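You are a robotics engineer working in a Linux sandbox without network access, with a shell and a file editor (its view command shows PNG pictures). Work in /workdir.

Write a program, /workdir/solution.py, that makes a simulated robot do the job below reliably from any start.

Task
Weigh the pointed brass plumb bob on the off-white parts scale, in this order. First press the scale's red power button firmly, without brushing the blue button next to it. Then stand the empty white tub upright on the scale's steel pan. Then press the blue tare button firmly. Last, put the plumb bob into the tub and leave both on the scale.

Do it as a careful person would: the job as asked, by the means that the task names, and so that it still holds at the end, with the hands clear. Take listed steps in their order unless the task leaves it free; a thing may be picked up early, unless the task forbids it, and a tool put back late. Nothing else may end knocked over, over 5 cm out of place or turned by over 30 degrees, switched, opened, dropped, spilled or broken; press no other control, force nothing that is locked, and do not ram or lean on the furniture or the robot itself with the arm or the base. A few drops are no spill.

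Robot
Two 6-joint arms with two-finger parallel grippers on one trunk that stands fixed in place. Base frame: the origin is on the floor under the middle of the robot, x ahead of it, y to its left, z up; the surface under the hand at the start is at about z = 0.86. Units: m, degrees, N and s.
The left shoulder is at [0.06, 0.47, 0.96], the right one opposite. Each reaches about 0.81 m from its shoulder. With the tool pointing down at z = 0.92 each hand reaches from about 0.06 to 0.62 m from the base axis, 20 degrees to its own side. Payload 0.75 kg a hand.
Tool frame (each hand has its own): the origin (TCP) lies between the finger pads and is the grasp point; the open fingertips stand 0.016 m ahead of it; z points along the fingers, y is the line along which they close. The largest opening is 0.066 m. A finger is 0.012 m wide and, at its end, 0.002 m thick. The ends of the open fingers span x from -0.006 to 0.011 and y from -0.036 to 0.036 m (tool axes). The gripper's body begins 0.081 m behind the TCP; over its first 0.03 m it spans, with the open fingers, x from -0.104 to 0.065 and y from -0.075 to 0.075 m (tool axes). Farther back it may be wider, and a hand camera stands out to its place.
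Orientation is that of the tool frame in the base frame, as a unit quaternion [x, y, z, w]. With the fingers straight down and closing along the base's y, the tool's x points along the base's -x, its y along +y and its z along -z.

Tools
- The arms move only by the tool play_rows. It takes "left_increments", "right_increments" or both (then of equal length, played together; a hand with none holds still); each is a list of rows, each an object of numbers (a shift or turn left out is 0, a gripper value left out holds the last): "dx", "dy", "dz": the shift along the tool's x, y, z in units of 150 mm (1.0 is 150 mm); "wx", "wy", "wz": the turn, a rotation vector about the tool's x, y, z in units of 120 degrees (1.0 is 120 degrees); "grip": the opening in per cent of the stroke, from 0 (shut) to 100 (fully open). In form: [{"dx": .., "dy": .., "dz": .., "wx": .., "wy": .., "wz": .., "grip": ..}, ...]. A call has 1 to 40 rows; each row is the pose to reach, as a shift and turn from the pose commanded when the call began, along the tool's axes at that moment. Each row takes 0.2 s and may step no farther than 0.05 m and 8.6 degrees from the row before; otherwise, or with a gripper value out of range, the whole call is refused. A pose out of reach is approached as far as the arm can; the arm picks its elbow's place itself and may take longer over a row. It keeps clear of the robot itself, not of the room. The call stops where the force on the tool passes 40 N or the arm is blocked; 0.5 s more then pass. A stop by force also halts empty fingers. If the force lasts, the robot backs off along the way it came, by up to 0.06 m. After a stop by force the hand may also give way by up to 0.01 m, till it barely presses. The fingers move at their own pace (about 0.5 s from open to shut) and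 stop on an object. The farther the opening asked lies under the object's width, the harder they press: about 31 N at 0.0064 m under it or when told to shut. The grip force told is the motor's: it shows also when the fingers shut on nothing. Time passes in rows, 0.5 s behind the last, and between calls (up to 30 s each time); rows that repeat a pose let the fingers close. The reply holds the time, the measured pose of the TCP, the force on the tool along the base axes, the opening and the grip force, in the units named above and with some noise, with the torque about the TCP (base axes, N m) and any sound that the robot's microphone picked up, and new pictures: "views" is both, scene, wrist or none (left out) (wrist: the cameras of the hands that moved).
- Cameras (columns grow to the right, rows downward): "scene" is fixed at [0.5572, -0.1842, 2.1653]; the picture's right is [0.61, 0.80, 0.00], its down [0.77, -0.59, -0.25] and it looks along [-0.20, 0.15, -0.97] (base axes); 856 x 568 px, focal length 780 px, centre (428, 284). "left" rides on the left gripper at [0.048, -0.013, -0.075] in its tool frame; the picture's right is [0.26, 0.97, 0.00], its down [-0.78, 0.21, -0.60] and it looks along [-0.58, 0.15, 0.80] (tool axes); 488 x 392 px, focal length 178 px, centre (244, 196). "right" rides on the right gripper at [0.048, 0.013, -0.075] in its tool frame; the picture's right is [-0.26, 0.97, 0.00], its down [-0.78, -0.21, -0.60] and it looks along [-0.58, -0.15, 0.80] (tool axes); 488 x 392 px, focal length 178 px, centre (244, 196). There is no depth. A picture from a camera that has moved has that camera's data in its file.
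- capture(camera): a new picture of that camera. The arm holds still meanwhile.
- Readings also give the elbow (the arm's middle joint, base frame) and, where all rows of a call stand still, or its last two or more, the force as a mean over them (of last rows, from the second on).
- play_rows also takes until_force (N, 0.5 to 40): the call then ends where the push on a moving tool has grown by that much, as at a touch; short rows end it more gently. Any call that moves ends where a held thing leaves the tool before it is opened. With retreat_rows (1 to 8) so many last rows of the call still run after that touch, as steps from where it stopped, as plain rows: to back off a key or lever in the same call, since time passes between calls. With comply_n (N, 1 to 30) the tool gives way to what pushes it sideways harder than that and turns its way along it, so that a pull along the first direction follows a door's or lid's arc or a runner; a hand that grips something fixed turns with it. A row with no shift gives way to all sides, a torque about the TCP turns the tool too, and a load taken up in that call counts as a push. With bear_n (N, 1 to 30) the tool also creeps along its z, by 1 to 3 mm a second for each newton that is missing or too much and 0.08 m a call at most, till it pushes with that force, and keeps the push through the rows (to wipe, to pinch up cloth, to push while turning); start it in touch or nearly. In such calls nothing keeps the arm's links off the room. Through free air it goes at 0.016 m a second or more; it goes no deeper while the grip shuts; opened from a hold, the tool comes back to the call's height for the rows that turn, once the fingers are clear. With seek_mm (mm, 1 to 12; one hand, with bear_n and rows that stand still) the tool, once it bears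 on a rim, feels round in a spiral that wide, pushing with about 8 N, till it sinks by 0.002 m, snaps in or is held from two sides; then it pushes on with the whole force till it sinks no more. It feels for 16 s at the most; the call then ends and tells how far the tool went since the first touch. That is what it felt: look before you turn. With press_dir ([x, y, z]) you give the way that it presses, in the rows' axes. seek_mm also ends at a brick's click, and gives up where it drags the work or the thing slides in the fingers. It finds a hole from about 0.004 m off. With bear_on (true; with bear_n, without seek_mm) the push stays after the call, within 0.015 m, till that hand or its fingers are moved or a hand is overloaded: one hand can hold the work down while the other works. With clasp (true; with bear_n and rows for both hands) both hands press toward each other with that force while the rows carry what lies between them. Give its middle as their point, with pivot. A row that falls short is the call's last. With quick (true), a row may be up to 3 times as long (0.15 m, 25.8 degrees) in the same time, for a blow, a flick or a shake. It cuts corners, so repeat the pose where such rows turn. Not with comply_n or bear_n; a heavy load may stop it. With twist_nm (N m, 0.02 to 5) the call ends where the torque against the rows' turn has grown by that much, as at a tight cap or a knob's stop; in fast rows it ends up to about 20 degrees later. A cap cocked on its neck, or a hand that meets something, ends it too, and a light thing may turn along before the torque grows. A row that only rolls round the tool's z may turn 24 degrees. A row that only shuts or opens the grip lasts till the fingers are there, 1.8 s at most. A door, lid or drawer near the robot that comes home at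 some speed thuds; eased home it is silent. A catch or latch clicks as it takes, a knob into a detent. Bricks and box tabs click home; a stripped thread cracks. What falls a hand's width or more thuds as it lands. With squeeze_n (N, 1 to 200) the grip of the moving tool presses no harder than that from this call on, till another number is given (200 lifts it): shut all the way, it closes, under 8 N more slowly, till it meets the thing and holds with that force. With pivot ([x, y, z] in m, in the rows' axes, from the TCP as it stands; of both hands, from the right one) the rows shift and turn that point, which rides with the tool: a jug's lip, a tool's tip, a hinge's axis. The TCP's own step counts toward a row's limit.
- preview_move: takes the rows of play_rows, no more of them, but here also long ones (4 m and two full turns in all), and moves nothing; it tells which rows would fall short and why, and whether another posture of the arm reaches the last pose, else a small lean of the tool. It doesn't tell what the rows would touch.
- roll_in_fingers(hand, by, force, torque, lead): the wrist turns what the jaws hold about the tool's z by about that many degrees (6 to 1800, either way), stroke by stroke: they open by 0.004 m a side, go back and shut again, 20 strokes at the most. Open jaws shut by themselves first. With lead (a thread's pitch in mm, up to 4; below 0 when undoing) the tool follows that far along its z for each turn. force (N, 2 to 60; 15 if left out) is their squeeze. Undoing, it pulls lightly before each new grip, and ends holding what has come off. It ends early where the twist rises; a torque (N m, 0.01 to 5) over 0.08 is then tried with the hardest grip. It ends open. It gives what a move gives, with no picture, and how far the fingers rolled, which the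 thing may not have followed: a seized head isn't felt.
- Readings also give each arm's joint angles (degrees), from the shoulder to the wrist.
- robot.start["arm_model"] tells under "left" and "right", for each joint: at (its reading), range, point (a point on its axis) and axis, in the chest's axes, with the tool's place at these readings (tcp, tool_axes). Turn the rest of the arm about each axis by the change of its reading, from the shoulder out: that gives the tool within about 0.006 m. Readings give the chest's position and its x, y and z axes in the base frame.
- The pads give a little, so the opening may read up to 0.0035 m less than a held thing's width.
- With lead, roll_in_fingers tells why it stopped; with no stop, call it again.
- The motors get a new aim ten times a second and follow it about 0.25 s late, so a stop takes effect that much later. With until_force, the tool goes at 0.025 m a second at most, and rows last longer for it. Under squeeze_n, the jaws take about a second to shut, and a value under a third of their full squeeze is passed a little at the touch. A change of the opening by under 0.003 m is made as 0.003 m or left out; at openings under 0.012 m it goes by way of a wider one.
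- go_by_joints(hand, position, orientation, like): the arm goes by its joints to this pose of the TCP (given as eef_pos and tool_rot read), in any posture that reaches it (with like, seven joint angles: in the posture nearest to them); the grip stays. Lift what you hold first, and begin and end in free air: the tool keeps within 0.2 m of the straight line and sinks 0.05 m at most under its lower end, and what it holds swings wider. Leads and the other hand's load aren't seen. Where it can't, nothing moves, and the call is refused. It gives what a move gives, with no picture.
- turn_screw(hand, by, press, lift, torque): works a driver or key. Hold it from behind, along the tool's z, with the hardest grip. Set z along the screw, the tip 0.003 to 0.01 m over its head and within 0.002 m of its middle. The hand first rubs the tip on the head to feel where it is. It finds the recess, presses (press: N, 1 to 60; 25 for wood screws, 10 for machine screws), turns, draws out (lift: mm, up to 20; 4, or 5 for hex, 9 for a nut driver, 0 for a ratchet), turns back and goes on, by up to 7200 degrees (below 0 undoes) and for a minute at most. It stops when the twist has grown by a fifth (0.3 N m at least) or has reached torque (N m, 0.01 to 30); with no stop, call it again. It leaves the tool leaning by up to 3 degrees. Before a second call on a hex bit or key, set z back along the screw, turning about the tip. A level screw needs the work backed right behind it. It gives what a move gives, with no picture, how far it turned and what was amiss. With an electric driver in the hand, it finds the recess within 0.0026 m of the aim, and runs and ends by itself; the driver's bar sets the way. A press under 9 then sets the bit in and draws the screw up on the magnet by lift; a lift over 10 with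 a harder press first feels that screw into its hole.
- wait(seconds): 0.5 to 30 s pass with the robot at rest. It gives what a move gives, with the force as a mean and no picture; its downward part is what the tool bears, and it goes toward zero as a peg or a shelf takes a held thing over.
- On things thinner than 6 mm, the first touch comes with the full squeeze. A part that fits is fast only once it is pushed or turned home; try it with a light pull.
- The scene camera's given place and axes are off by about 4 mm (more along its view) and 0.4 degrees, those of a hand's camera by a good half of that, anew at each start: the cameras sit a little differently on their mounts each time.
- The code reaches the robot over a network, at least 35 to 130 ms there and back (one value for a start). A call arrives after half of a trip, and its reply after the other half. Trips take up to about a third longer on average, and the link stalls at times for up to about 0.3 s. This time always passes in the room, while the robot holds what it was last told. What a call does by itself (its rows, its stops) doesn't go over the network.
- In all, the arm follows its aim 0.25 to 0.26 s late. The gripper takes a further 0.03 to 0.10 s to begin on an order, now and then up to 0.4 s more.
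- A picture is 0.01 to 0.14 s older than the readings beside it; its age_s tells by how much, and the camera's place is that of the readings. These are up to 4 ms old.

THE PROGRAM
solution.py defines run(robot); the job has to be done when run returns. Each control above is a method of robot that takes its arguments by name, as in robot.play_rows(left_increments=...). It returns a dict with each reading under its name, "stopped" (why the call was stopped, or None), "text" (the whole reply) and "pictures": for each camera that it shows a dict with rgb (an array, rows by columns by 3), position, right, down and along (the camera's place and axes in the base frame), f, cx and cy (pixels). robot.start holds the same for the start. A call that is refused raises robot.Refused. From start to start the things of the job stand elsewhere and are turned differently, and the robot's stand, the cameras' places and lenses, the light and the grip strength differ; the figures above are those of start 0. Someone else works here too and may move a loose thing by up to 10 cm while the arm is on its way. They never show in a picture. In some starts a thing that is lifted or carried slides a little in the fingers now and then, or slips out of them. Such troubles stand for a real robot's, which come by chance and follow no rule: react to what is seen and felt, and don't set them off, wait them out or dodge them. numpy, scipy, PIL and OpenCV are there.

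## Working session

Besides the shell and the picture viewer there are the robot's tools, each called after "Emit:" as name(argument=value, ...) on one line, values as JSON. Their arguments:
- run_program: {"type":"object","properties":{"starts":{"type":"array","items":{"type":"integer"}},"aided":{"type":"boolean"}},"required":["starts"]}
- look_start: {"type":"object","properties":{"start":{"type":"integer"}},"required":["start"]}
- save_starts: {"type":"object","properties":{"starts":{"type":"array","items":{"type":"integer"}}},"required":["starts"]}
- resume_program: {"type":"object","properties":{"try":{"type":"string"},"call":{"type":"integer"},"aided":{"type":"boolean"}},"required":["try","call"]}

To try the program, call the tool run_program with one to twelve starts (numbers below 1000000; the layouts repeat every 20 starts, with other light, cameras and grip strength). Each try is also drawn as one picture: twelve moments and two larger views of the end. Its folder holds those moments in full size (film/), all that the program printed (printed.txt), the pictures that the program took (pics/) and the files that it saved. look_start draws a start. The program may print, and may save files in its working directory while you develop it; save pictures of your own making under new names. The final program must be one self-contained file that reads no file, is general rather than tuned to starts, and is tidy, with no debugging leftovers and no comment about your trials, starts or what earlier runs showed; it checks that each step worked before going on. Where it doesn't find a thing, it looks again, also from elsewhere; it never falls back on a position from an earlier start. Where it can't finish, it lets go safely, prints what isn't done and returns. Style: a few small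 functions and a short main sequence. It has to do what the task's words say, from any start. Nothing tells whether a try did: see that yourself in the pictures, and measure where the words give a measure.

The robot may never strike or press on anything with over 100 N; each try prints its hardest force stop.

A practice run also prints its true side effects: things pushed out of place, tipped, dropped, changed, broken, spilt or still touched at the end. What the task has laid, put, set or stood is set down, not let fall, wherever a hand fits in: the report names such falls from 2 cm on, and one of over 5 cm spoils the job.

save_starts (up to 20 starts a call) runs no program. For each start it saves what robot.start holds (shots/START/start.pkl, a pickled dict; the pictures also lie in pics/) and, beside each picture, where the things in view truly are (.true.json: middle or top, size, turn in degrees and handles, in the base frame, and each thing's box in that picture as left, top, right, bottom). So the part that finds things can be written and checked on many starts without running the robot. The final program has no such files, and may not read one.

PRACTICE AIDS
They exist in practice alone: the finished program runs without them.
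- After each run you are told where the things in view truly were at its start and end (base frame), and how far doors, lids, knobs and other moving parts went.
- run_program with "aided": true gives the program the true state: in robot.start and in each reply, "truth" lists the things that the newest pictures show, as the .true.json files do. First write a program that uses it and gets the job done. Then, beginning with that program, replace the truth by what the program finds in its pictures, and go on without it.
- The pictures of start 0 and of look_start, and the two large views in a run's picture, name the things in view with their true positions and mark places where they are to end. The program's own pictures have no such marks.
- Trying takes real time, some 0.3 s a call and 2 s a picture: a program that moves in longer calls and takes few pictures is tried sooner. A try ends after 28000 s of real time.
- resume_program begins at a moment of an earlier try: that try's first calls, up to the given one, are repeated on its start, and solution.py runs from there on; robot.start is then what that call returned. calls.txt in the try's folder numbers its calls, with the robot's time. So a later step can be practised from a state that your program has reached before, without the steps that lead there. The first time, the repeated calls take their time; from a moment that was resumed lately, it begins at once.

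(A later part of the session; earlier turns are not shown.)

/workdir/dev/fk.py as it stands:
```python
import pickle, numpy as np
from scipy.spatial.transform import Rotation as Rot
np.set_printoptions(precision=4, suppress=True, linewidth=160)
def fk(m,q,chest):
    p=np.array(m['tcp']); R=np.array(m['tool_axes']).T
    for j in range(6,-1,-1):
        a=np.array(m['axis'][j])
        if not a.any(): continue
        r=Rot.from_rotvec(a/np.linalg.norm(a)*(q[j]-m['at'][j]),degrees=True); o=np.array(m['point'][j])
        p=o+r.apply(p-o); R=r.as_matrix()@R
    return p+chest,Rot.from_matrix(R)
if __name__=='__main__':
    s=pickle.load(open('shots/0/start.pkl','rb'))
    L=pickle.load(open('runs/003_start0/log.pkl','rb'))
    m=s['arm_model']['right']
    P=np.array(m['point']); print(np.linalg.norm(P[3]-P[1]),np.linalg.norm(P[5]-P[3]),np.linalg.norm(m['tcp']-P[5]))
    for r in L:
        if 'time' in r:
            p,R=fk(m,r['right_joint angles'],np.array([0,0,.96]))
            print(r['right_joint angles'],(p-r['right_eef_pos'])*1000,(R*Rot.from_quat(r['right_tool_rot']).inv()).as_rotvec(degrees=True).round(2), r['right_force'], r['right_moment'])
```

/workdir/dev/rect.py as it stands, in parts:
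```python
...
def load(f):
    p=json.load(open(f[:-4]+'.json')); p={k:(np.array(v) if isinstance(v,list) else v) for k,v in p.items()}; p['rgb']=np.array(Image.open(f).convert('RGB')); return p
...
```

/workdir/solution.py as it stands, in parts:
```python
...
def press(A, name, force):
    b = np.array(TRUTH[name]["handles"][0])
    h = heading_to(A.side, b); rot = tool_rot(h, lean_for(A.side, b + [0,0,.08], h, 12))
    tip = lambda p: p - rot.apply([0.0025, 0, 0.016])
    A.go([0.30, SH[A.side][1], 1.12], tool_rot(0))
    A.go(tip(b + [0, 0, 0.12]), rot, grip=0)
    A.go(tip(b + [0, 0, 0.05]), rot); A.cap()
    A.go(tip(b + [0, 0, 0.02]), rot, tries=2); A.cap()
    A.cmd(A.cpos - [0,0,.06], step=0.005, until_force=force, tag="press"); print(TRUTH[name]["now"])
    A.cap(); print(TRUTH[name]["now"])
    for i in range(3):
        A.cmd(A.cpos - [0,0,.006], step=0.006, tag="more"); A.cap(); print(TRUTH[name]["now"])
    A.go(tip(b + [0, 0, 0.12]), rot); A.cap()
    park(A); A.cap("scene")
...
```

View /workdir/pics/v.png

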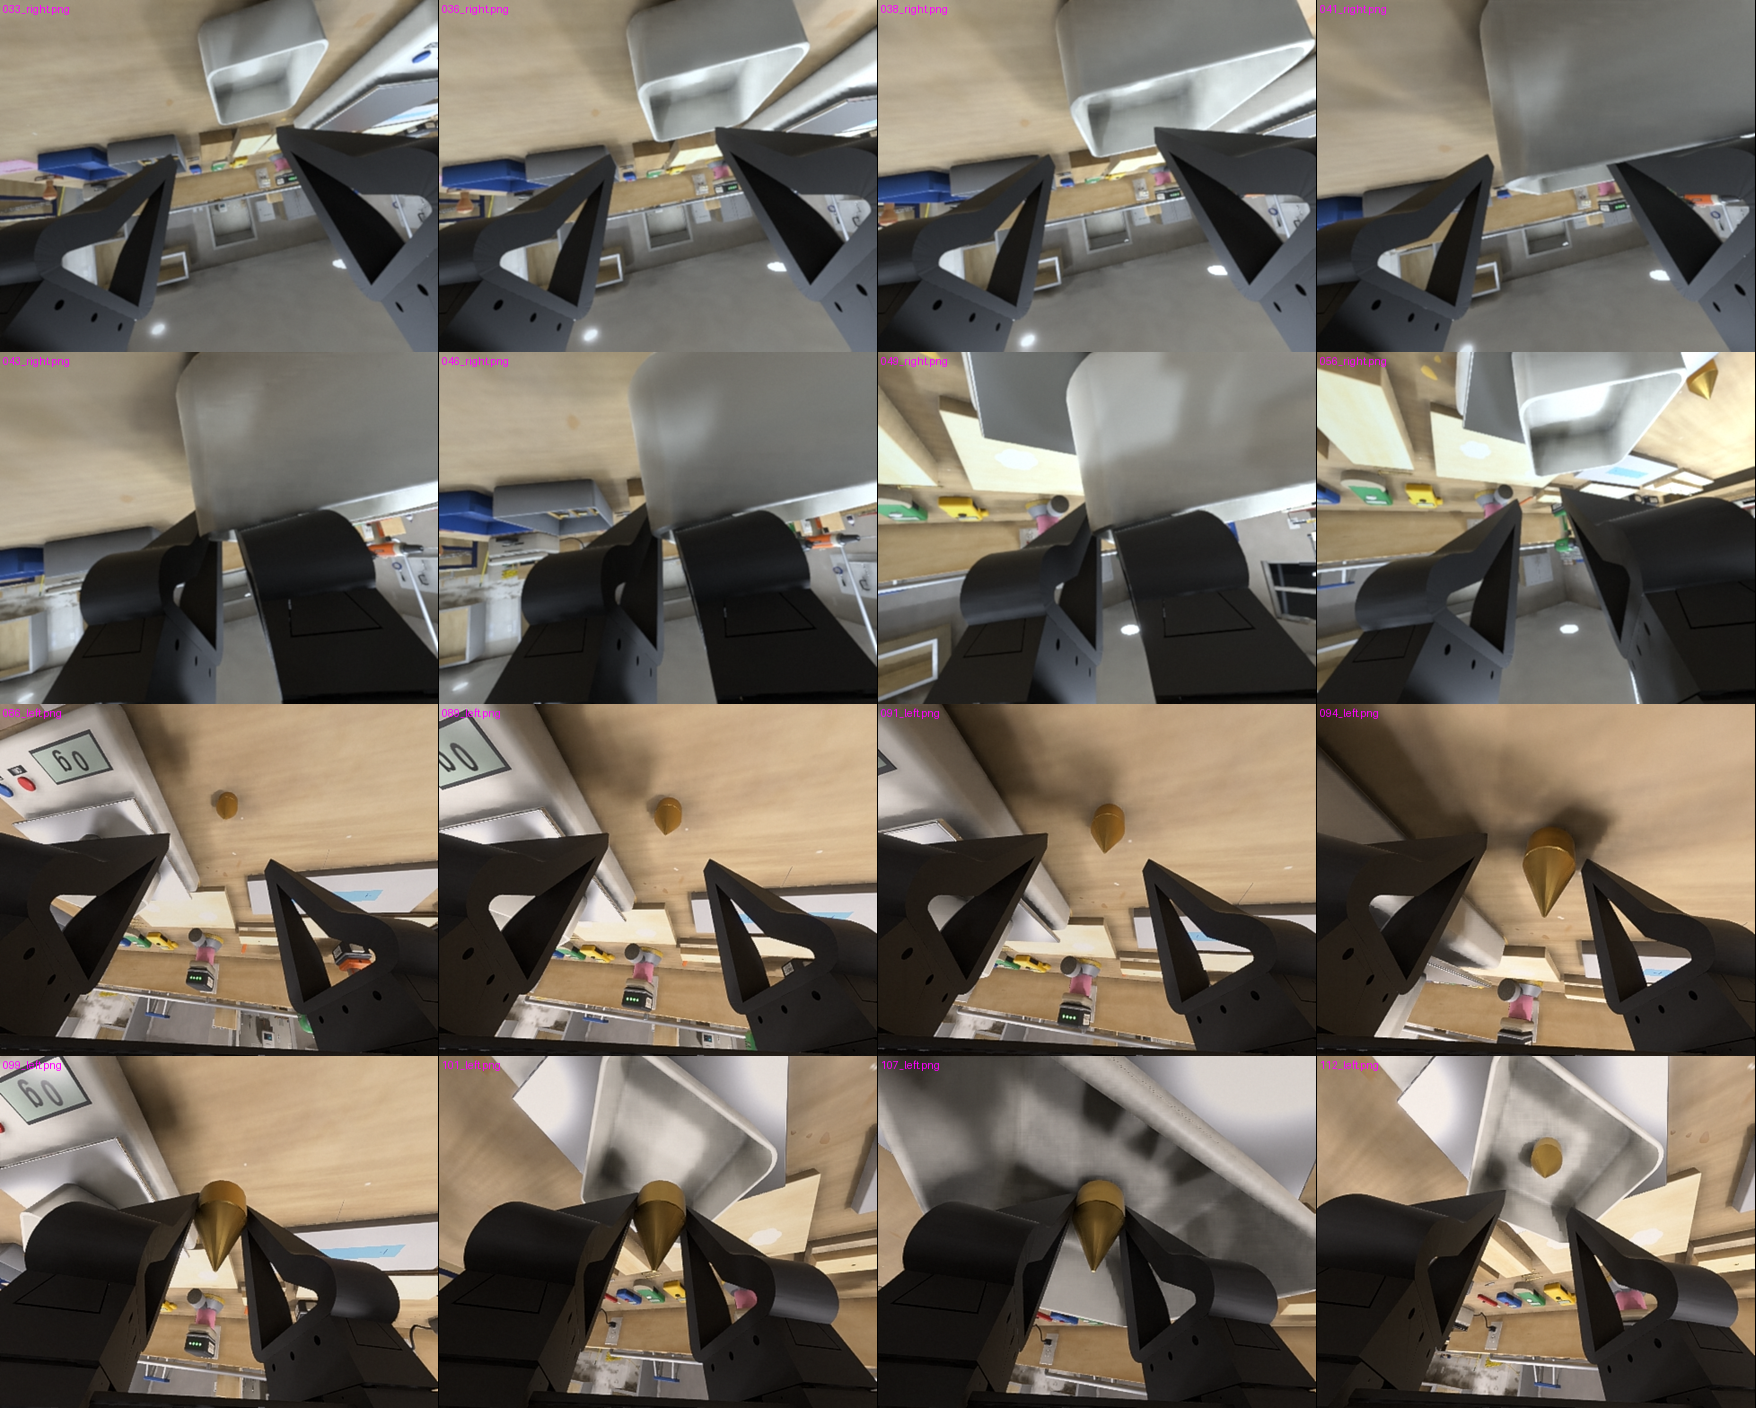

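View /workdir/pics/v2.png

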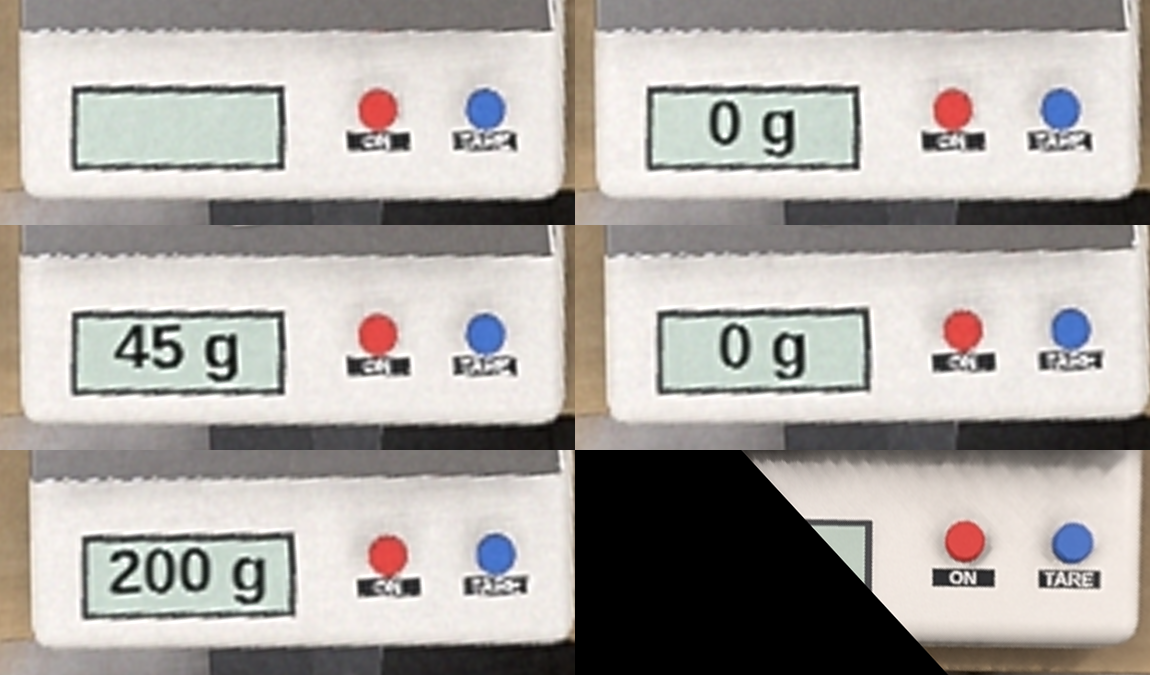

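```bash
cd /workdir; cat > dev/tau.py <<'E'
import sys; sys.path.insert(0,'dev')
from fk import *
from scipy.optimize import least_squares
IDX=[0,1,3,4,5,6]
def jac(m,q):
    p,R=fk(m,q,0); J=[]
    for j in IDX:
        q2=np.array(q,float); q2[j]+=1e-3; p2,R2=fk(m,q2,0)
        J.append(np.r_[p2-p,(R2*R.inv()).as_rotvec()]/np.radians(1e-3))
    return np.array(J).T
def lagq(m,q,dp,dw):
    return np.degrees(np.linalg.solve(jac(m,q),np.r_[dp,dw]))
if __name__=='__main__':
    L=pickle.load(open(sys.argv[1]+'/log.pkl','rb')); M=L[0]['arm_model']
    for side in sys.argv[2:]:
      for r in L:
        if r.get('side')==side and r['cpos'] is not None:
            q=r[side+'_joint angles']; J=jac(M[side],q)
            tau=J.T@np.r_[r[side+'_force'],r[side+'_moment']]
            lq=lagq(M[side],q,r[side+'_eef_pos']-r['cpos'],(Rot.from_quat(r[side+'_tool_rot'])*Rot.from_quat(r['crot']).inv()).as_rotvec())
            print(side[0],r['time'],'tau',tau.round(2),'lag',lq.round(1),'STOP' if r['stopped'] else '')
E
python3 dev/tau.py runs/004_start1 right | head -32
```

```text
r 8.2 tau [ 0.06 -0.4  -4.77  0.03 -2.94  0.03] lag [-1.1  0.6 -0.2  0.8 -0.1 -0.8] 
r 10.3 tau [-0.01  1.16  4.51 -0.06  2.35  0.01] lag [-1.1 -0.1  1.2  1.3  0.1 -1.3] 
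r 12.4 tau [-0.02  1.41  2.49 -0.01  0.89 -0.03] lag [-1.6 -0.2  0.9  1.  -0.  -1. ] 
r 16.6 tau [-0.35  3.7   7.6  -0.21  6.08  0.02] lag [-0.1 -1.1  1.4 -0.2 -0.5  0.2] 
r 17.7 tau [ 0.34 -2.23 -5.87  0.03 -4.09  0.02] lag [-0.1  0.8  0.3 -0.1 -0.2  0.1] 
r 18.7 tau [ 0.43 -2.66 -4.97  0.05 -2.93 -0.01] lag [-0.1  0.3 -0.  -0.1  0.1 -0. ] 
r 19.5 tau [-0.26  1.17  1.15 -0.12  0.3  -0.01] lag [-0.2  0.2  0.5  0.  -0.4 -0.2] 
r 22.1 tau [-0.21 -1.54 -2.86  0.   -1.8   0.01] lag [-0.1 -2.1 -3.  -0.   3.3 -0.2] STOP
r 23.1 tau [ 0.26 -2.36 -0.92  0.1   0.16  0.02] lag [-0.1 -0.7  0.5 -0.  -1.8 -0.2] 
r 24.1 tau [ 0.18 -6.55 -6.62  0.   -2.59 -0.04] lag [-0.2 -1.1  0.2  0.  -1.5 -0.2] 
r 25.1 tau [ 0.43 -8.16 -7.11  0.1  -2.36  0.01] lag [-0.1 -1.4 -0.2 -0.  -1.4 -0.2] 
r 26.8 tau [-0.16  4.77  4.01 -0.13  1.5  -0.02] lag [-0.  -0.8  4.8 -0.2 -3.8 -0. ] 
r 31.0 tau [ 0.21  1.31  0.79  0.25 -0.87 -0.01] lag [-3.5 -0.7  4.1  2.9 -3.3 -3.5] 
r 33.1 tau [ 0.03  0.95  4.64 -0.19  2.42 -0.01] lag [-2.8  0.3  4.6  2.6 -2.8 -3.1] 
r 35.4 tau [ 0.14  0.76  4.7   0.04  2.18 -0.06] lag [-4.  -1.7  3.9  2.9 -2.5 -3.3] 
r 37.4 tau [-0.07 -1.41 -1.92 -0.46  0.37  0.06] lag [-0.5 -1.7  2.1 -1.2 -2.2  3. ] 
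r 38.6 tau [ 0.27 -1.94 -3.01 -0.57 -0.23  0.09] lag [-0.  -0.8  1.7 -3.  -2.5  4.5] 
r 39.6 tau [ 0.56 -1.9  -2.7  -0.42 -0.27  0.06] lag [-0.3 -0.2  1.2 -4.2 -2.3  5.7] 
r 41.0 tau [ 0.   -2.06  2.17  0.71  0.65  0.24] lag [-0.1 -0.2  1.2 -7.1 -1.2  9.3] 
r 41.8 tau [ 0.73 -2.45 -0.95  0.21  0.02  0.28] lag [ 0.   0.   0.7 -7.  -1.3  9.1] 
r 43.0 tau [ 0.15 -3.21 -2.52 -0.12  0.19  0.17] lag [-0.4  0.1  0.6 -8.  -1.5  9.5] 
r 44.6 tau [ 0.01  3.34  3.53  0.58  0.22 -0.08] lag [-0.4  0.5  2.8 -2.3 -3.4  3.8] 
r 48.7 tau [-1.61  2.92  6.97  0.18  4.67 -0.03] lag [-0.5 -1.9  3.  -0.1 -2.9  0.7] 
r 50.0 tau [-1.15  4.03  6.68  0.26  3.99 -0.06] lag [-0.4 -2.4 -7.6  3.2  7.9 -4. ] STOP
r 51.0 tau [-1.41  2.45  6.12  0.16  4.22 -0.02] lag [-0.3 -1.7  2.4 -0.4 -2.4  1.2] 
r 52.8 tau [ 1.13  0.27 -4.9  -0.27 -4.16 -0.09] lag [-0.4  0.6  1.4 -0.4 -2.4  1. ] 
r 56.6 tau [-0.01  0.31 -3.13  0.2  -2.48  0.03] lag [-2.6 -0.4  3.4  2.8 -3.  -2.5] 
r 58.8 tau [ 0.18  0.97  4.71 -0.1   2.56  0.03] lag [-2.6  0.9  3.8  2.7 -2.4 -2.9] 
```

```bash
cd /workdir; cat > dev/calib0.py <<'E'
import pickle, json, numpy as np, itertools
from scipy.optimize import least_squares
from scipy.spatial.transform import Rotation as Rot
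np.set_printoptions(precision=1,suppress=True,linewidth=160)
def proj(p,P):
    d=np.asarray(P)-p['position']; z=d@p['along']
    return np.stack([p['cx']+p['f']*(d@p['right'])/z,p['cy']+p['f']*(d@p['down'])/z],-1)
def corners(t):
    n=t['name']
    if 'button' in n: size=[0.015,0.015,0.006]; yaw=0
    elif n=='scale pan': size=[0.19,0.2,0.006]; yaw=0
    elif 'size' in t and 'centre' in t: size=t['size']; yaw=t['yaw']
    else: return None
    return Rot.from_euler('z',yaw,degrees=True).apply(np.array(list(itertools.product([-.5,.5],repeat=3)))*size)+t['centre']
for i in range(20):
    s=pickle.load(open(f'shots/{i}/start.pkl','rb')); line=f'{i:2d}'
    for c in ['scene','left','right']:
        p=s['pictures'][c]; H,W=p['rgb'].shape[:2]
        T=[(corners(t),np.array(t['box'])) for t in json.load(open(f'shots/{i}/pics/000_{c}.true.json'))['things'] if 'box' in t and corners(t) is not None]
        o=p['position'] if c=='scene' else np.array(s[c+'_eef_pos'])
        def res(x):
            R=Rot.from_rotvec(x[:3],degrees=True); q=dict(p,position=o+R.apply(p['position']-o)+x[3:]/1000,**{k:R.apply(p[k]) for k in ('right','down','along')})
            out=[x[:3]/20,x[3:]/30]
            for C,b in T:
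                uv=proj(q,C); m=np.r_[uv.min(0),uv.max(0)]
                ok=(b>0)&(b<np.array([W,H,W,H])-1)
                out.append((m-b)[ok])
            return np.concatenate(out)
        r=least_squares(res,np.zeros(6),loss='soft_l1')
        line+=f'  {c[0]} rot {r.x[:3]} t {r.x[3:].round(0)} ({np.median(abs(r.fun[6:])):.1f},{len(T)})'
    print(line)
E
python3 dev/calib0.py
```

```text
 0  s rot [-1.3 -1.   0. ] t [-23.  33.  32.] (2.2,7)  l rot [-4.4 -0.4  1.8] t [-14.  12.   8.] (1.5,7)  r rot [ 0.4  0.8 -0.1] t [ 2. -2. 10.] (0.9,7)
 1  s rot [-0.6 -7.3 -0.3] t [-121.   10.   26.] (1.4,8)  l rot [-1.6  2.1  0.6] t [-1.  7. 13.] (1.9,7)  r rot [-1.7 -0.2  3.9] t [6. 4. 7.] (0.7,8)
 2  s rot [ 0.2 -6.2 -0.5] t [-119.   -5.   23.] (2.0,9)  l rot [-1.1  2.7 -0.1] t [-1.  7. 12.] (2.2,8)  r rot [ 0.8 -0.4 -2.1] t [-4. -6.  4.] (0.9,8)
 3  s rot [ 0.3 -0.7 -0.1] t [-1. -7. 10.] (1.4,10)  l rot [-3.6  1.6 -1.8] t [ 5. 11. 10.] (3.0,9)  r rot [ 0.3 18.6 -3.7] t [ 99.  -9. 107.] (6.7,7)
 4  s rot [ 0.5  4.9 -0.4] t [72. -1. 55.] (2.3,10)  l rot [ 1.8  3.8 -3.9] t [10. 17. 14.] (2.4,8)  r rot [-2.2 22.3 -1.4] t [150. -17.  88.] (3.0,7)
 5  s rot [-0.3 -4.5  0.4] t [-73.   3.  13.] (1.3,9)  l rot [-1.   3.6 -1.9] t [ 3.  2. 15.] (2.3,9)  r rot [ 5.1  0.3 -1.4] t [  9. -30.  14.] (1.9,8)
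 6  s rot [-0.   1.9  0. ] t [43.  9. 22.] (1.7,8)  l rot [ -9.6   3.3 -12.8] t [ -5. 171.  42.] (12.8,4)  r rot [ 2.8 -2.8  2.2] t [ 1. -2.  8.] (1.2,8)
 7  s rot [ 1.5 -1.1 -0.4] t [-15. -25.  17.] (2.7,9)  l rot [-1.7  3.8 -4.2] t [ 6. 15.  9.] (3.6,8)  r rot [-0.  -0.1  4.9] t [  3. -10.   6.] (0.9,8)
 8  s rot [0.3 1.2 0.1] t [20. -3. 20.] (1.9,6)  l rot [ 4.2  0.3 -0.7] t [  2. -17.   6.] (1.8,5)  r rot [-2.3 -5.   1.1] t [-49.   6. -10.] (1.3,3)
 9  s rot [-0.2  3.4 -0.5] t [65.  3. 25.] (0.8,8)  l rot [ 2.5 -2.2  0.1] t [-11.  -8.  14.] (1.0,6)  r rot [ 1.1 -0.7  4.1] t [  2. -16.   1.] (1.3,7)
10  s rot [0.2 0.4 0.1] t [ 9. -1.  9.] (2.1,7)  l rot [-3.   0.7  1.3] t [-6. -5.  9.] (3.0,7)  r rot [3.6 1.4 6.3] t [-11.  -4.   1.] (0.7,6)
11  s rot [-1.   0.4  0.5] t [12. 26. 15.] (1.8,9)  l rot [ 1.   2.2 -1.3] t [ 9. 10. 11.] (4.3,9)  r rot [ 2.5  2.6 -0.3] t [ -0. -19.  11.] (1.7,9)
12  s rot [-0.4  1.3  0.3] t [21. 14.  9.] (2.1,9)  l rot [-0.4  3.9 -1.4] t [11. 19. 11.] (3.3,9)  r rot [ 1.1 -0.6 -1. ] t [  5. -18.  10.] (1.0,8)
13  s rot [0.2 1.1 0.1] t [25. -9.  7.] (1.5,10)  l rot [ 0.3  1.3 -5.7] t [11. 15. 12.] (3.4,9)  r rot [15.   2.2 -2. ] t [ 10. -66.   5.] (5.0,9)
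14  s rot [ 1.7  2.4 -0.4] t [ 35. -34.  33.] (1.9,12)  l rot [-1.   0.1 -5.9] t [13. 12.  9.] (5.7,9)  r rot [3.5 1.3 0.9] t [-14. -13.   9.] (2.0,10)
15  s rot [1.2 3.8 0.5] t [ 67. -16.  27.] (2.4,8)  l rot [ 3.2  2.5 -1.7] t [ 1.  9. 16.] (5.2,8)  r rot [ 0.4  5.3 -0.2] t [-1.  4.  3.] (0.9,7)
16  s rot [-0.3  0.7  0. ] t [5. 2. 8.] (1.6,9)  l rot [-3.3  4.2 -1.3] t [ 5. 13. 16.] (4.4,9)  r rot [ 3.5 -0.2 -0.3] t [  5. -31.  -2.] (1.7,8)
17  s rot [-0.3  0.1  0.1] t [ 2. 15.  2.] (2.1,9)  l rot [1.7 0.5 0.1] t [11. 12.  6.] (4.4,9)  r rot [1.6 4.6 3.4] t [ -0. -11.  13.] (1.2,9)
18  s rot [-0.2  0.6 -0.3] t [ 6. -0. 12.] (0.8,9)  l rot [-3.5  1.4  1.3] t [ 8.  9. 11.] (5.1,9)  r rot [-1.2 -2.4  2.7] t [ 3. -3.  9.] (0.9,8)
19  s rot [0.7 0.1 0.2] t [ 3. -3. 12.] (1.8,12)  l rot [-3.4  1.1 -2.8] t [ 9. 19. 15.] (5.0,9)  r rot [ 8.  10.1  1.2] t [ 23. -66.  74.] (4.4,9)
```

```bash
cd /workdir; cat > dev/lib.py <<'E'
import pickle
import numpy as np
from scipy.spatial.transform import Rotation as Rot
np.set_printoptions(precision=4, suppress=True, linewidth=160)
SH = {"left": np.array([0.06, 0.47, 0.96]), "right": np.array([0.06, -0.47, 0.96])}
UP = np.array([0, 0, 1.0])
LOG = []
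TRUTH = {}

def tool_rot(heading, lean=0.0):
    return Rot.from_euler("ZY", [heading, 180 - lean], degrees=True)

def note(r):
    for t in r.get("truth") or []: TRUTH[t["name"]] = t

class Arm:
    def __init__(s, robot, side):
        s.robot, s.side = robot, side
        s.take(robot.start)
    def take(s, r):
        s.r = r; note(r)
        s.pos = np.array(r[s.side + "_eef_pos"]); s.rot = Rot.from_quat(r[s.side + "_tool_rot"])
        s.force = np.array(r[s.side + "_force"]); s.width = r[s.side + "_width"]
        return r
    def play(s, rows, tag="", aim=None, rot=None, **kw):
        r = s.take(s.robot.play_rows(**{s.side + "_increments": rows}, **kw))
        e = "" if aim is None else f"err {((s.pos - aim) * 1000).round(1)} {(s.rot * rot.inv()).as_rotvec(degrees=True).round(1)}"
        print(tag, s.side[0], "t", r["time"], s.pos, e, "Fz", s.force[2], "w", s.width, r.get("heard") or "", (r["stopped"] or "")[:90])
        return r
    def go(s, pos, rot=None, grip=None, step=0.03, tol=None, tag="", **kw):
        rot = s.rot if rot is None else rot
        pos = np.asarray(pos, float)
        for _ in range(5):
            d = s.rot.inv().apply(pos - s.pos); w = (s.rot.inv() * rot).as_rotvec(degrees=True)
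            n = int(max(1, np.ceil(np.linalg.norm(d) / step), np.ceil(np.linalg.norm(w) / 7)))
            out = []
            for k in range(1, n + 1):
                row = dict(zip(("dx", "dy", "dz", "wx", "wy", "wz"), map(float, np.r_[d / 0.15, w / 120] * k / n)))
                if grip is not None: row["grip"] = grip
                out.append(row)
            r = s.play(out, tag, pos, rot, **kw)
            if tol is None or np.linalg.norm(pos - s.pos) < tol: break
        return r
    def bear(s, n, rows):
        return s.play([{}] * rows, "bear", bear_n=n, press_dir=s.rot.inv().apply(-UP).tolist())
    def grip(s, g, **kw):
        return s.play([{"grip": g}], "grip", **kw)
    def cap(s, tag, cam=None):
        r = s.robot.capture(camera=cam or s.side); note(r)
        LOG.append(dict(tag=tag, pic=r["pictures"][cam or s.side], truth=dict(TRUTH), pos=s.pos, rot=s.rot.as_quat(), side=s.side, width=s.width))

def dump():
    pickle.dump(LOG, open("log.pkl", "wb"))

def heading_to(side, p):
    d = np.asarray(p) - SH[side]
    return np.degrees(np.arctan2(d[1], d[0]))

def lean_for(side, p, heading, least=0, reach=0.58):
    for lean in range(least, 50):
        if np.linalg.norm(p - tool_rot(heading, lean).apply([0, 0, 0.2]) - SH[side]) < reach: break
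    return lean
E
cat > dev/exp3.py <<'E'
def run(robot):
    try: main(robot)
    finally: dump()
def via(A):
    A.go([0.32, SH[A.side][1], 1.10], tool_rot(0), step=0.04)
def park(A):
    s = 1 if A.side == "left" else -1
    via(A); A.go([0.25, s*0.66, 1.10], tool_rot(s*45), step=0.04)
def press(arms, name, force):
    b = np.array(TRUTH[name]["handles"][0])
    A = min(arms, key=lambda a: np.linalg.norm(b - SH[a.side]))
    h = heading_to(A.side, b); rot = tool_rot(h, lean_for(A.side, b + [0,0,.11], h, 12))
    tip = lambda p: p - rot.apply([0.003, 0, 0.016])
    via(A)
    A.go(tip(b + [0, 0, 0.10]), rot, grip=0, step=0.04); A.cap("button100")
    A.go(tip(b + [0, 0, 0.05]), rot)
    A.go(tip(b + [0, 0, 0.025]), rot, tol=0.003); A.cap("button25")
    r = A.bear(force, 15); print(r["text"].split("chest axes")[1][60:], TRUTH[name]["now"])
    A.go(tip(b + [0, 0, 0.10]), rot)
    park(A); A.cap("scene_" + name.split()[1], "scene")
def main(robot):
    L, R = Arm(robot, "left"), Arm(robot, "right")
    park(L); park(R); R.cap("scene_start", "scene")
    press((L, R), "scale power button", 10)
    tub = TRUTH["weighing tub"]; c = np.array(tub["centre"]); pan = np.array(TRUTH["scale"]["top"])
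    rad = heading_to("right", c)
    h = (tub["yaw"] - rad + 55) % 90 - 55 + rad
    off = lambda hh, z: np.array([np.sin(np.radians(hh)), -np.cos(np.radians(hh)), 0]) * 0.058 + [0, 0, z]
    lean, hp = min(((lean_for("right", pan + off(hp, 0.07), hp, 10), hp) for hp in range(0, 50, 5)), key=lambda x: x[0] + 0.3 * x[1])
    print("tub heading", h, rad, "place", hp, "lean", lean)
    rot = tool_rot(h, lean); g = c + off(h, 0.02); back = -rot.apply([0, 0, 1])
    via(R)
    R.go(g + back * 0.14, rot, grip=75); R.cap("tub140")
    R.go(g + back * 0.07, rot); R.cap("tub70")
    tub = TRUTH["weighing tub"]
    if np.linalg.norm(tub["centre"] - c) > 0.003: print("MOVED", c, tub); return
    R.go(g + back * 0.02, rot)
    R.go(g, rot, tol=0.003, step=0.015)
    R.grip(0, squeeze_n=20)
    R.go(R.pos + [0, 0, 0.1], step=0.02)
    rot = tool_rot(hp, lean); p = pan + off(hp, 0.05)
    R.go(p + [0, 0, 0.03], rot, step=0.02); R.go(p + [0, 0, 0.015], rot, tol=0.004); R.cap("tubheld"); print(TRUTH["weighing tub"])
    r = R.bear(2, 12); print(r["text"].split("chest axes")[1][60:]); R.cap("scene_held", "scene"); print(TRUTH["weighing tub"], TRUTH["scale pan"]["now"])
    R.grip(40)
    R.go(R.pos - rot.apply([0, 0, 0.1]), step=0.02)
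    park(R); R.cap("scene_tub", "scene")
    press((L, R), "scale tare button", 10)
    c = np.array(TRUTH["plumb bob"]["centre"]); t = np.array(TRUTH["weighing tub"]["centre"])
    h = heading_to("left", c); hp = heading_to("left", t)
    lean = max(lean_for("left", t + [0,0,.08], hp, 5), lean_for("left", c + [0,0,.08], h, 5)); print("bob lean", lean)
    rot = tool_rot(h, lean); g = c + [0, 0, -0.004]; back = -rot.apply([0, 0, 1])
    via(L)
    L.go(g + back * 0.13, rot, grip=100); L.cap("bob130")
    L.go(g + back * 0.06, rot); L.cap("bob60")
    if np.linalg.norm(TRUTH["plumb bob"]["centre"] - c) > 0.003: print("MOVED", c, TRUTH["plumb bob"]); return
    L.go(g + back * 0.02, rot); L.cap("bob20")
    L.go(g, rot, tol=0.003, step=0.015)
    L.grip(0)
    L.go(L.pos + [0, 0, 0.155], step=0.02)
    rot = tool_rot(hp, lean)
    L.go(t + [0, 0, 0.075], rot, step=0.02); L.cap("overtub"); print(TRUTH["plumb bob"])
    L.go(t + [0, 0, 0.035], rot); L.go(t + [0, 0, 0.010], rot, tol=0.004)
    r = L.bear(2, 12); print(r["text"].split("chest axes")[1][60:]); L.cap("intub"); print(TRUTH["plumb bob"], TRUTH["scale pan"]["now"])
    L.grip(62)
    L.go(L.pos + [0, 0, 0.1], step=0.02); L.cap("aftertub")
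    park(L); L.cap("scene_end", "scene")
E
cat dev/lib.py dev/exp3.py > solution.py
```

```text
(no output)
```

Emit:
run_program(starts=[16], aided=true)

```text
start 16: the program ran to its end; ended at 101 s after 71 calls; force stops 0; side effects: none; picture: runs/005_start16/film.png
truly, at the start (base frame, m): scale power button middle [0.25, 0.115, 0.908], slid to -0.0 (shut 0.0, open 0.003); weighing tub middle [0.36, -0.143, 0.89], turned -16.0 degrees; scale top [0.385, 0.15, 0.924], turned -90.0 degrees; scale tare button middle [0.25, 0.072, 0.908], slid to -0.0 (shut 0.0, open 0.003); plumb bob middle [0.239, 0.314, 0.885], turned 93.0 degrees; scale pan middle [0.385, 0.15, 0.921], slid to -0.0 (shut -0.002, open 0.01); parts scale middle [0.35, 0.15, 0.882], turned -90.0 degrees; pine offcut middle [0.57, -0.07, 0.879], turned -88.0 degrees; subfloor sample middle [0.57, -0.18, 0.879], turned -90.0 degrees; filled panel middle [0.615, 0.16, 0.869], turned -90.0 degrees
truly, at the end (base frame, m): scale power button middle [0.25, 0.115, 0.908], slid to -0.0 (shut 0.0, open 0.003); weighing tub middle [0.375, 0.142, 0.953], turned -93.0 degrees; scale top [0.385, 0.15, 0.924], turned -90.0 degrees; scale tare button middle [0.25, 0.072, 0.908], slid to -0.0 (shut 0.0, open 0.003); plumb bob middle [0.374, 0.141, 0.952], turned 87.0 degrees; marked drawer front middle [0.55, 0.53, 0.869], turned -88.0 degrees; tags bin middle [0.56, -0.53, 0.88], turned 0.0 degrees
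truly, parts that move: scale power button slides from 0 (shut) to 3 (open) mm: -0 at the start, -0 to 3 on the way, -0 at the end; scale tare button slides from 0 (shut) to 3 (open) mm: -0 at the start, -0 to 3 on the way, -0 at the end; scale pan slides from -2 (shut) to 10 (open) mm: -0 at the start, -0 to 1 on the way, 0.4 at the end
 -5.3 w 0.026  
 r t 51.8 [0.3085 0.0897 1.0452] err [0.1 0.6 1.9] [ 0.3  0.6 -0. ] Fz -1.1 w 0.026  
 r t 55.7 [ 0.3155 -0.4723  1.0934] err [-4.5 -2.3 -6.6] [ 0.7 -0.2 -0.2] Fz -9.8 w 0.026  
 r t 57.7 [ 0.2529 -0.6576  1.1022] err [2.9 2.4 2.2] [0.8 0.2 0.6] Fz -9.4 w 0.026  
 l t 59.9 [0.3185 0.4774 1.0979] err [-1.5  7.4 -2.1] [0.6 0.  1.1] Fz -10.2 w 0.0  
 l t 62.7 [0.2513 0.0768 1.0224] err [ 1.5  4.4 -4.9] [1.3 0.  0.1] Fz -4.4 w 0.0  
 l t 63.8 [0.2501 0.0669 0.9851] err [ 0.3 -5.5  7.8] [-0.4 -0.8 -0.6] Fz 7.1 w 0.0  
 l t 64.8 [0.2476 0.0717 0.9522] err [-2.2 -0.7 -0.1] [-0.4 -0.2 -0.4] Fz 7.2 w 0.0  
bear l t 68.6 [0.2484 0.0712 0.9247]  Fz 15.7 w 0.0 click 
, 1.0]]
heard: click 0.003
 l t 70.0 [0.249  0.0736 1.0027] err [ -0.8   1.2 -24.6] [2.5 1.4 0. ] Fz -8.5 w 0.0  
 l t 72.8 [0.3165 0.4705 1.1022] err [-3.5  0.5  2.2] [-2.4 -0.3 -0.2] Fz -10.8 w 0.0  
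 l t 74.8 [0.2497 0.6599 1.0963] err [-0.3 -0.1 -3.7] [-0.7 -0.1 -0.2] Fz -8.2 w 0.0  
bob lean 5
 l t 77.0 [0.3226 0.4732 1.0987] err [ 2.6  3.2 -1.3] [0.6 0.6 1. ] Fz -9.1 w 0.0  
 l t 79.0 [0.2333 0.3224 1.0115] err [2.8 1.  1. ] [ 0.5 -0.3 -0.2] Fz 7.3 w 0.0654  
 l t 80.3 [0.2338 0.3183 0.9454] err [-1.3  0.9  4.6] [-0.2 -0.9 -0.2] Fz 7.0 w 0.0654  
 l t 81.5 [0.2388 0.3143 0.8991] err [ 1.1 -0.8 -1.8] [-0.2 -0.1 -0.1] Fz 7.5 w 0.0654  
 l t 82.6 [0.2382 0.3138 0.8807] err [-0.8 -0.2 -0.3] [-0.1  0.   0.3] Fz 8.4 w 0.0654  
grip l t 83.6 [0.2379 0.314  0.88  ]  Fz 6.2 w 0.0288  
 l t 85.8 [0.2379 0.3136 1.0234] err [  0.   -0.4 -11.6] [1.3 1.6 0. ] Fz -11.3 w 0.0288  
 l t 88.7 [0.3739 0.1448 1.0418] err [-1.1  2.8 12.8] [-0.4 -0.8  0.3] Fz -10.6 w 0.0288  
{'name': 'plumb bob', 'centre': [0.373, 0.144, 1.047], 'size': [0.03, 0.03, 0.05], 'yaw': 87.0, 'tilt': 1, 'foot_top_z': [1.022, 1.072]}
 l t 89.8 [0.3781 0.1377 0.994 ] err [ 3.1 -4.3  5. ] [-0.2 -0.3 -0.2] Fz 5.1 w 0.0288  
 l t 90.8 [0.3741 0.1419 0.9631] err [-0.9 -0.1 -0.9] [-0.2  0.1 -0.4] Fz 5.5 w 0.0288  
bear l t 93.8 [0.3745 0.1425 0.9473]  Fz 7.3 w 0.0288  

{'name': 'plumb bob', 'centre': [0.374, 0.142, 0.953], 'size': [0.03, 0.03, 0.05], 'yaw': 87.0, 'tilt': 1, 'foot_top_z': [0.927, 0.978]} 0.0006
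grip l t 95.0 [0.3746 0.1419 0.9467]  Fz 6.5 w 0.0409  
 l t 96.6 [0.3755 0.142  1.0258] err [  0.9   0.1 -20.9] [ 1.6  1.7 -0.1] Fz -8.6 w 0.0409  
 l t 99.3 [0.3192 0.4734 1.1045] err [-0.8  3.4  4.5] [-1.8 -1.1 -0. ] Fz 4.4 w 0.0409  
 l t 101.3 [0.2454 0.6555 1.1031] err [-4.6 -4.5  3.1] [-1.1 -0.4 -0.4] Fz -9.7 w 0.0409
```

```bash
cd /workdir; cut -c1-170 runs/005_start16/printed.txt | sed -n '6,40p'
```

```text
 l t 13.8 [0.2496 0.1219 1.0267] err [-0.2  6.6 -0.6] [ 1.  -0.3  0.1] Fz -5.1 w 0.0  
 l t 14.9 [0.2538 0.1097 0.983 ] err [ 4.  -5.6  5.7] [-0.4 -0.6 -0.4] Fz 6.7 w 0.0  
 l t 16.0 [0.2483 0.1157 0.9507] err [-1.5  0.4 -1.6] [-0.4  0.  -0.3] Fz 6.1 w 0.0  
bear l t 19.7 [0.2483 0.1151 0.9248]  Fz 19.1 w 0.0 click 
, 1.0]]
heard: click 0.003
 l t 21.1 [0.2482 0.1173 1.0033] err [ -1.6   2.  -24. ] [2.2 1.3 0. ] Fz -8.4 w 0.0  
 l t 23.7 [0.3178 0.4684 1.1056] err [-2.2 -1.6  5.6] [-1.8 -0.5 -0.2] Fz -11.5 w 0.0  
 l t 25.8 [0.2504 0.6559 1.0995] err [ 0.4 -4.1 -0.5] [-0.7  0.2 -0.3] Fz -8.1 w 0.0  
tub heading 74.0 47.46575899499776 place 0 lean 49
 r t 27.9 [ 0.3167 -0.477   1.0992] err [-3.3 -7.  -0.8] [-0.5  0.2 -1.1] Fz -8.1 w 0.066  
 r t 31.1 [ 0.3878 -0.2587  1.0049] err [1.2 1.9 3.1] [-0.7 -0.6  0.6] Fz 2.7 w 0.0499  
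 r t 32.5 [ 0.3998 -0.2114  0.9524] err [-1.4 -1.6 -3.5] [-0.1  0.4  0.5] Fz 0.2 w 0.0499  
 r t 33.6 [ 0.4123 -0.1726  0.923 ] err [ 0.7  0.9 -0.1] [ 0.1  0.4 -0.1] Fz 2.9 w 0.0499  
 r t 34.6 [ 0.4156 -0.1587  0.9097] err [-0.2  0.3 -0.3] [0.2 0.  0. ] Fz 2.9 w 0.0499  
grip r t 36.6 [ 0.4169 -0.1583  0.9095]  Fz 0.6 w 0.0019  
 r t 38.5 [ 0.4173 -0.1587  0.9927] err [  0.4  -0.4 -16.8] [-0.8  1.7  0.1] Fz -9.6 w 0.0019  
 r t 41.7 [0.3866 0.086  1.0185] err [ 1.6 -6.  14.5] [-0.5 -1.6  2.5] Fz 0.9 w 0.0019  
 r t 42.8 [0.3869 0.0873 1.0076] err [ 1.9 -4.7 18.6] [ 0.5 -1.2  1.2] Fz 0.5 w 0.0019  
 r t 43.6 [0.3848 0.0882 0.9971] err [-0.2 -3.8  8.1] [ 0.6 -0.4  0.5] Fz -1.0 w 0.0019  
 r t 44.4 [0.3848 0.0888 0.9923] err [-0.2 -3.2  3.3] [ 0.4 -0.3  0.4] Fz 1.8 w 0.0019  
 r t 45.2 [0.3845 0.0888 0.9875] err [-0.5 -3.2 -1.5] [ 0.1 -0.1  0.3] Fz 2.8 w 0.0019  
{'name': 'weighing tub', 'centre': [0.384, 0.142, 0.968], 'size': [0.12, 0.12, 0.06], 'yaw': -92.0, 'tilt': 0, 'foot_top_z': [0.938, 0.999]}
bear r t 48.4 [0.3841 0.0891 0.972 ]  Fz 4.2 w 0.0019  

{'name': 'weighing tub', 'centre': [0.384, 0.143, 0.953], 'size': [0.12, 0.12, 0.06], 'yaw': -92.0, 'tilt': 0, 'foot_top_z': [0.923, 0.983]} 0.001
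grip r t 49.9 [0.3839 0.0891 0.9777]  Fz -5.3 w 0.026  
 r t 51.8 [0.3085 0.0897 1.0452] err [0.1 0.6 1.9] [ 0.3  0.6 -0. ] Fz -1.1 w 0.026  
 r t 55.7 [ 0.3155 -0.4723  1.0934] err [-4.5 -2.3 -6.6] [ 0.7 -0.2 -0.2] Fz -9.8 w 0.026  
 r t 57.7 [ 0.2529 -0.6576  1.1022] err [2.9 2.4 2.2] [0.8 0.2 0.6] Fz -9.4 w 0.026  
 l t 59.9 [0.3185 0.4774 1.0979] err [-1.5  7.4 -2.1] [0.6 0.  1.1] Fz -10.2 w 0.0  
 l t 62.7 [0.2513 0.0768 1.0224] err [ 1.5  4.4 -4.9] [1.3 0.  0.1] Fz -4.4 w 0.0  
 l t 63.8 [0.2501 0.0669 0.9851] err [ 0.3 -5.5  7.8] [-0.4 -0.8 -0.6] Fz 7.1 w 0.0  
 l t 64.8 [0.2476 0.0717 0.9522] err [-2.2 -0.7 -0.1] [-0.4 -0.2 -0.4] Fz 7.2 w 0.0  
bear l t 68.6 [0.2484 0.0712 0.9247]  Fz 15.7 w 0.0 click 
```

```bash
cd /workdir; python3 - <<'E'
s=open('dev/lib.py').read()
s=s.replace("for lean in range(least, 50):","for lean in range(least, 80):")
s=s.replace('''        print(tag, s.side[0], "t",''','''        if tag or r["stopped"] or r.get("heard"): print(tag, s.side[0], "t",''')
open('dev/lib.py','w').write(s)
s=open('dev/exp3.py').read()
s=s.replace("R.go(R.pos - rot.apply([0, 0, 0.1]), step=0.02)","R.go(R.pos + [0, 0, 0.06], step=0.02)")
s=s.replace('R.go(g + back * 0.02, rot)','R.go(g + [0, 0, 0.025], rot)')
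s=s.replace('print(r["text"].split("chest axes")[1][60:], TRUTH[name]["now"])','print(TRUTH[name]["now"])').replace('print(r["text"].split("chest axes")[1][60:]); ','')
s=s.replace('print(TRUTH["weighing tub"])','show("weighing tub")').replace('print(TRUTH["plumb bob"])','show("plumb bob")').replace('print(TRUTH["weighing tub"], TRUTH["scale pan"]["now"])','show("weighing tub")').replace('print(TRUTH["plumb bob"], TRUTH["scale pan"]["now"])','show("plumb bob")')
s=s.replace('print("MOVED", c, tub); return','print("MOVED", c, tub); park(R); R.cap("scene_moved", "scene"); return').replace('print("MOVED", c, TRUTH["plumb bob"]); return','print("MOVED", c, TRUTH["plumb bob"]); park(L); L.cap("scene_moved", "scene"); return')
s+='''
def show(n):
    t = TRUTH[n]; print(n, t["centre"], t["yaw"], t["tilt"], t["foot_top_z"], TRUTH["scale pan"]["now"])
'''
s=s.replace('''def main(robot):
''','''def main(robot):
    import sys; sys.stdout = open("out.txt", "w", buffering=1)
''')
open('dev/exp3.py','w').write(s)
E
cat dev/lib.py dev/exp3.py > solution.py
```

```text
(no output)
```

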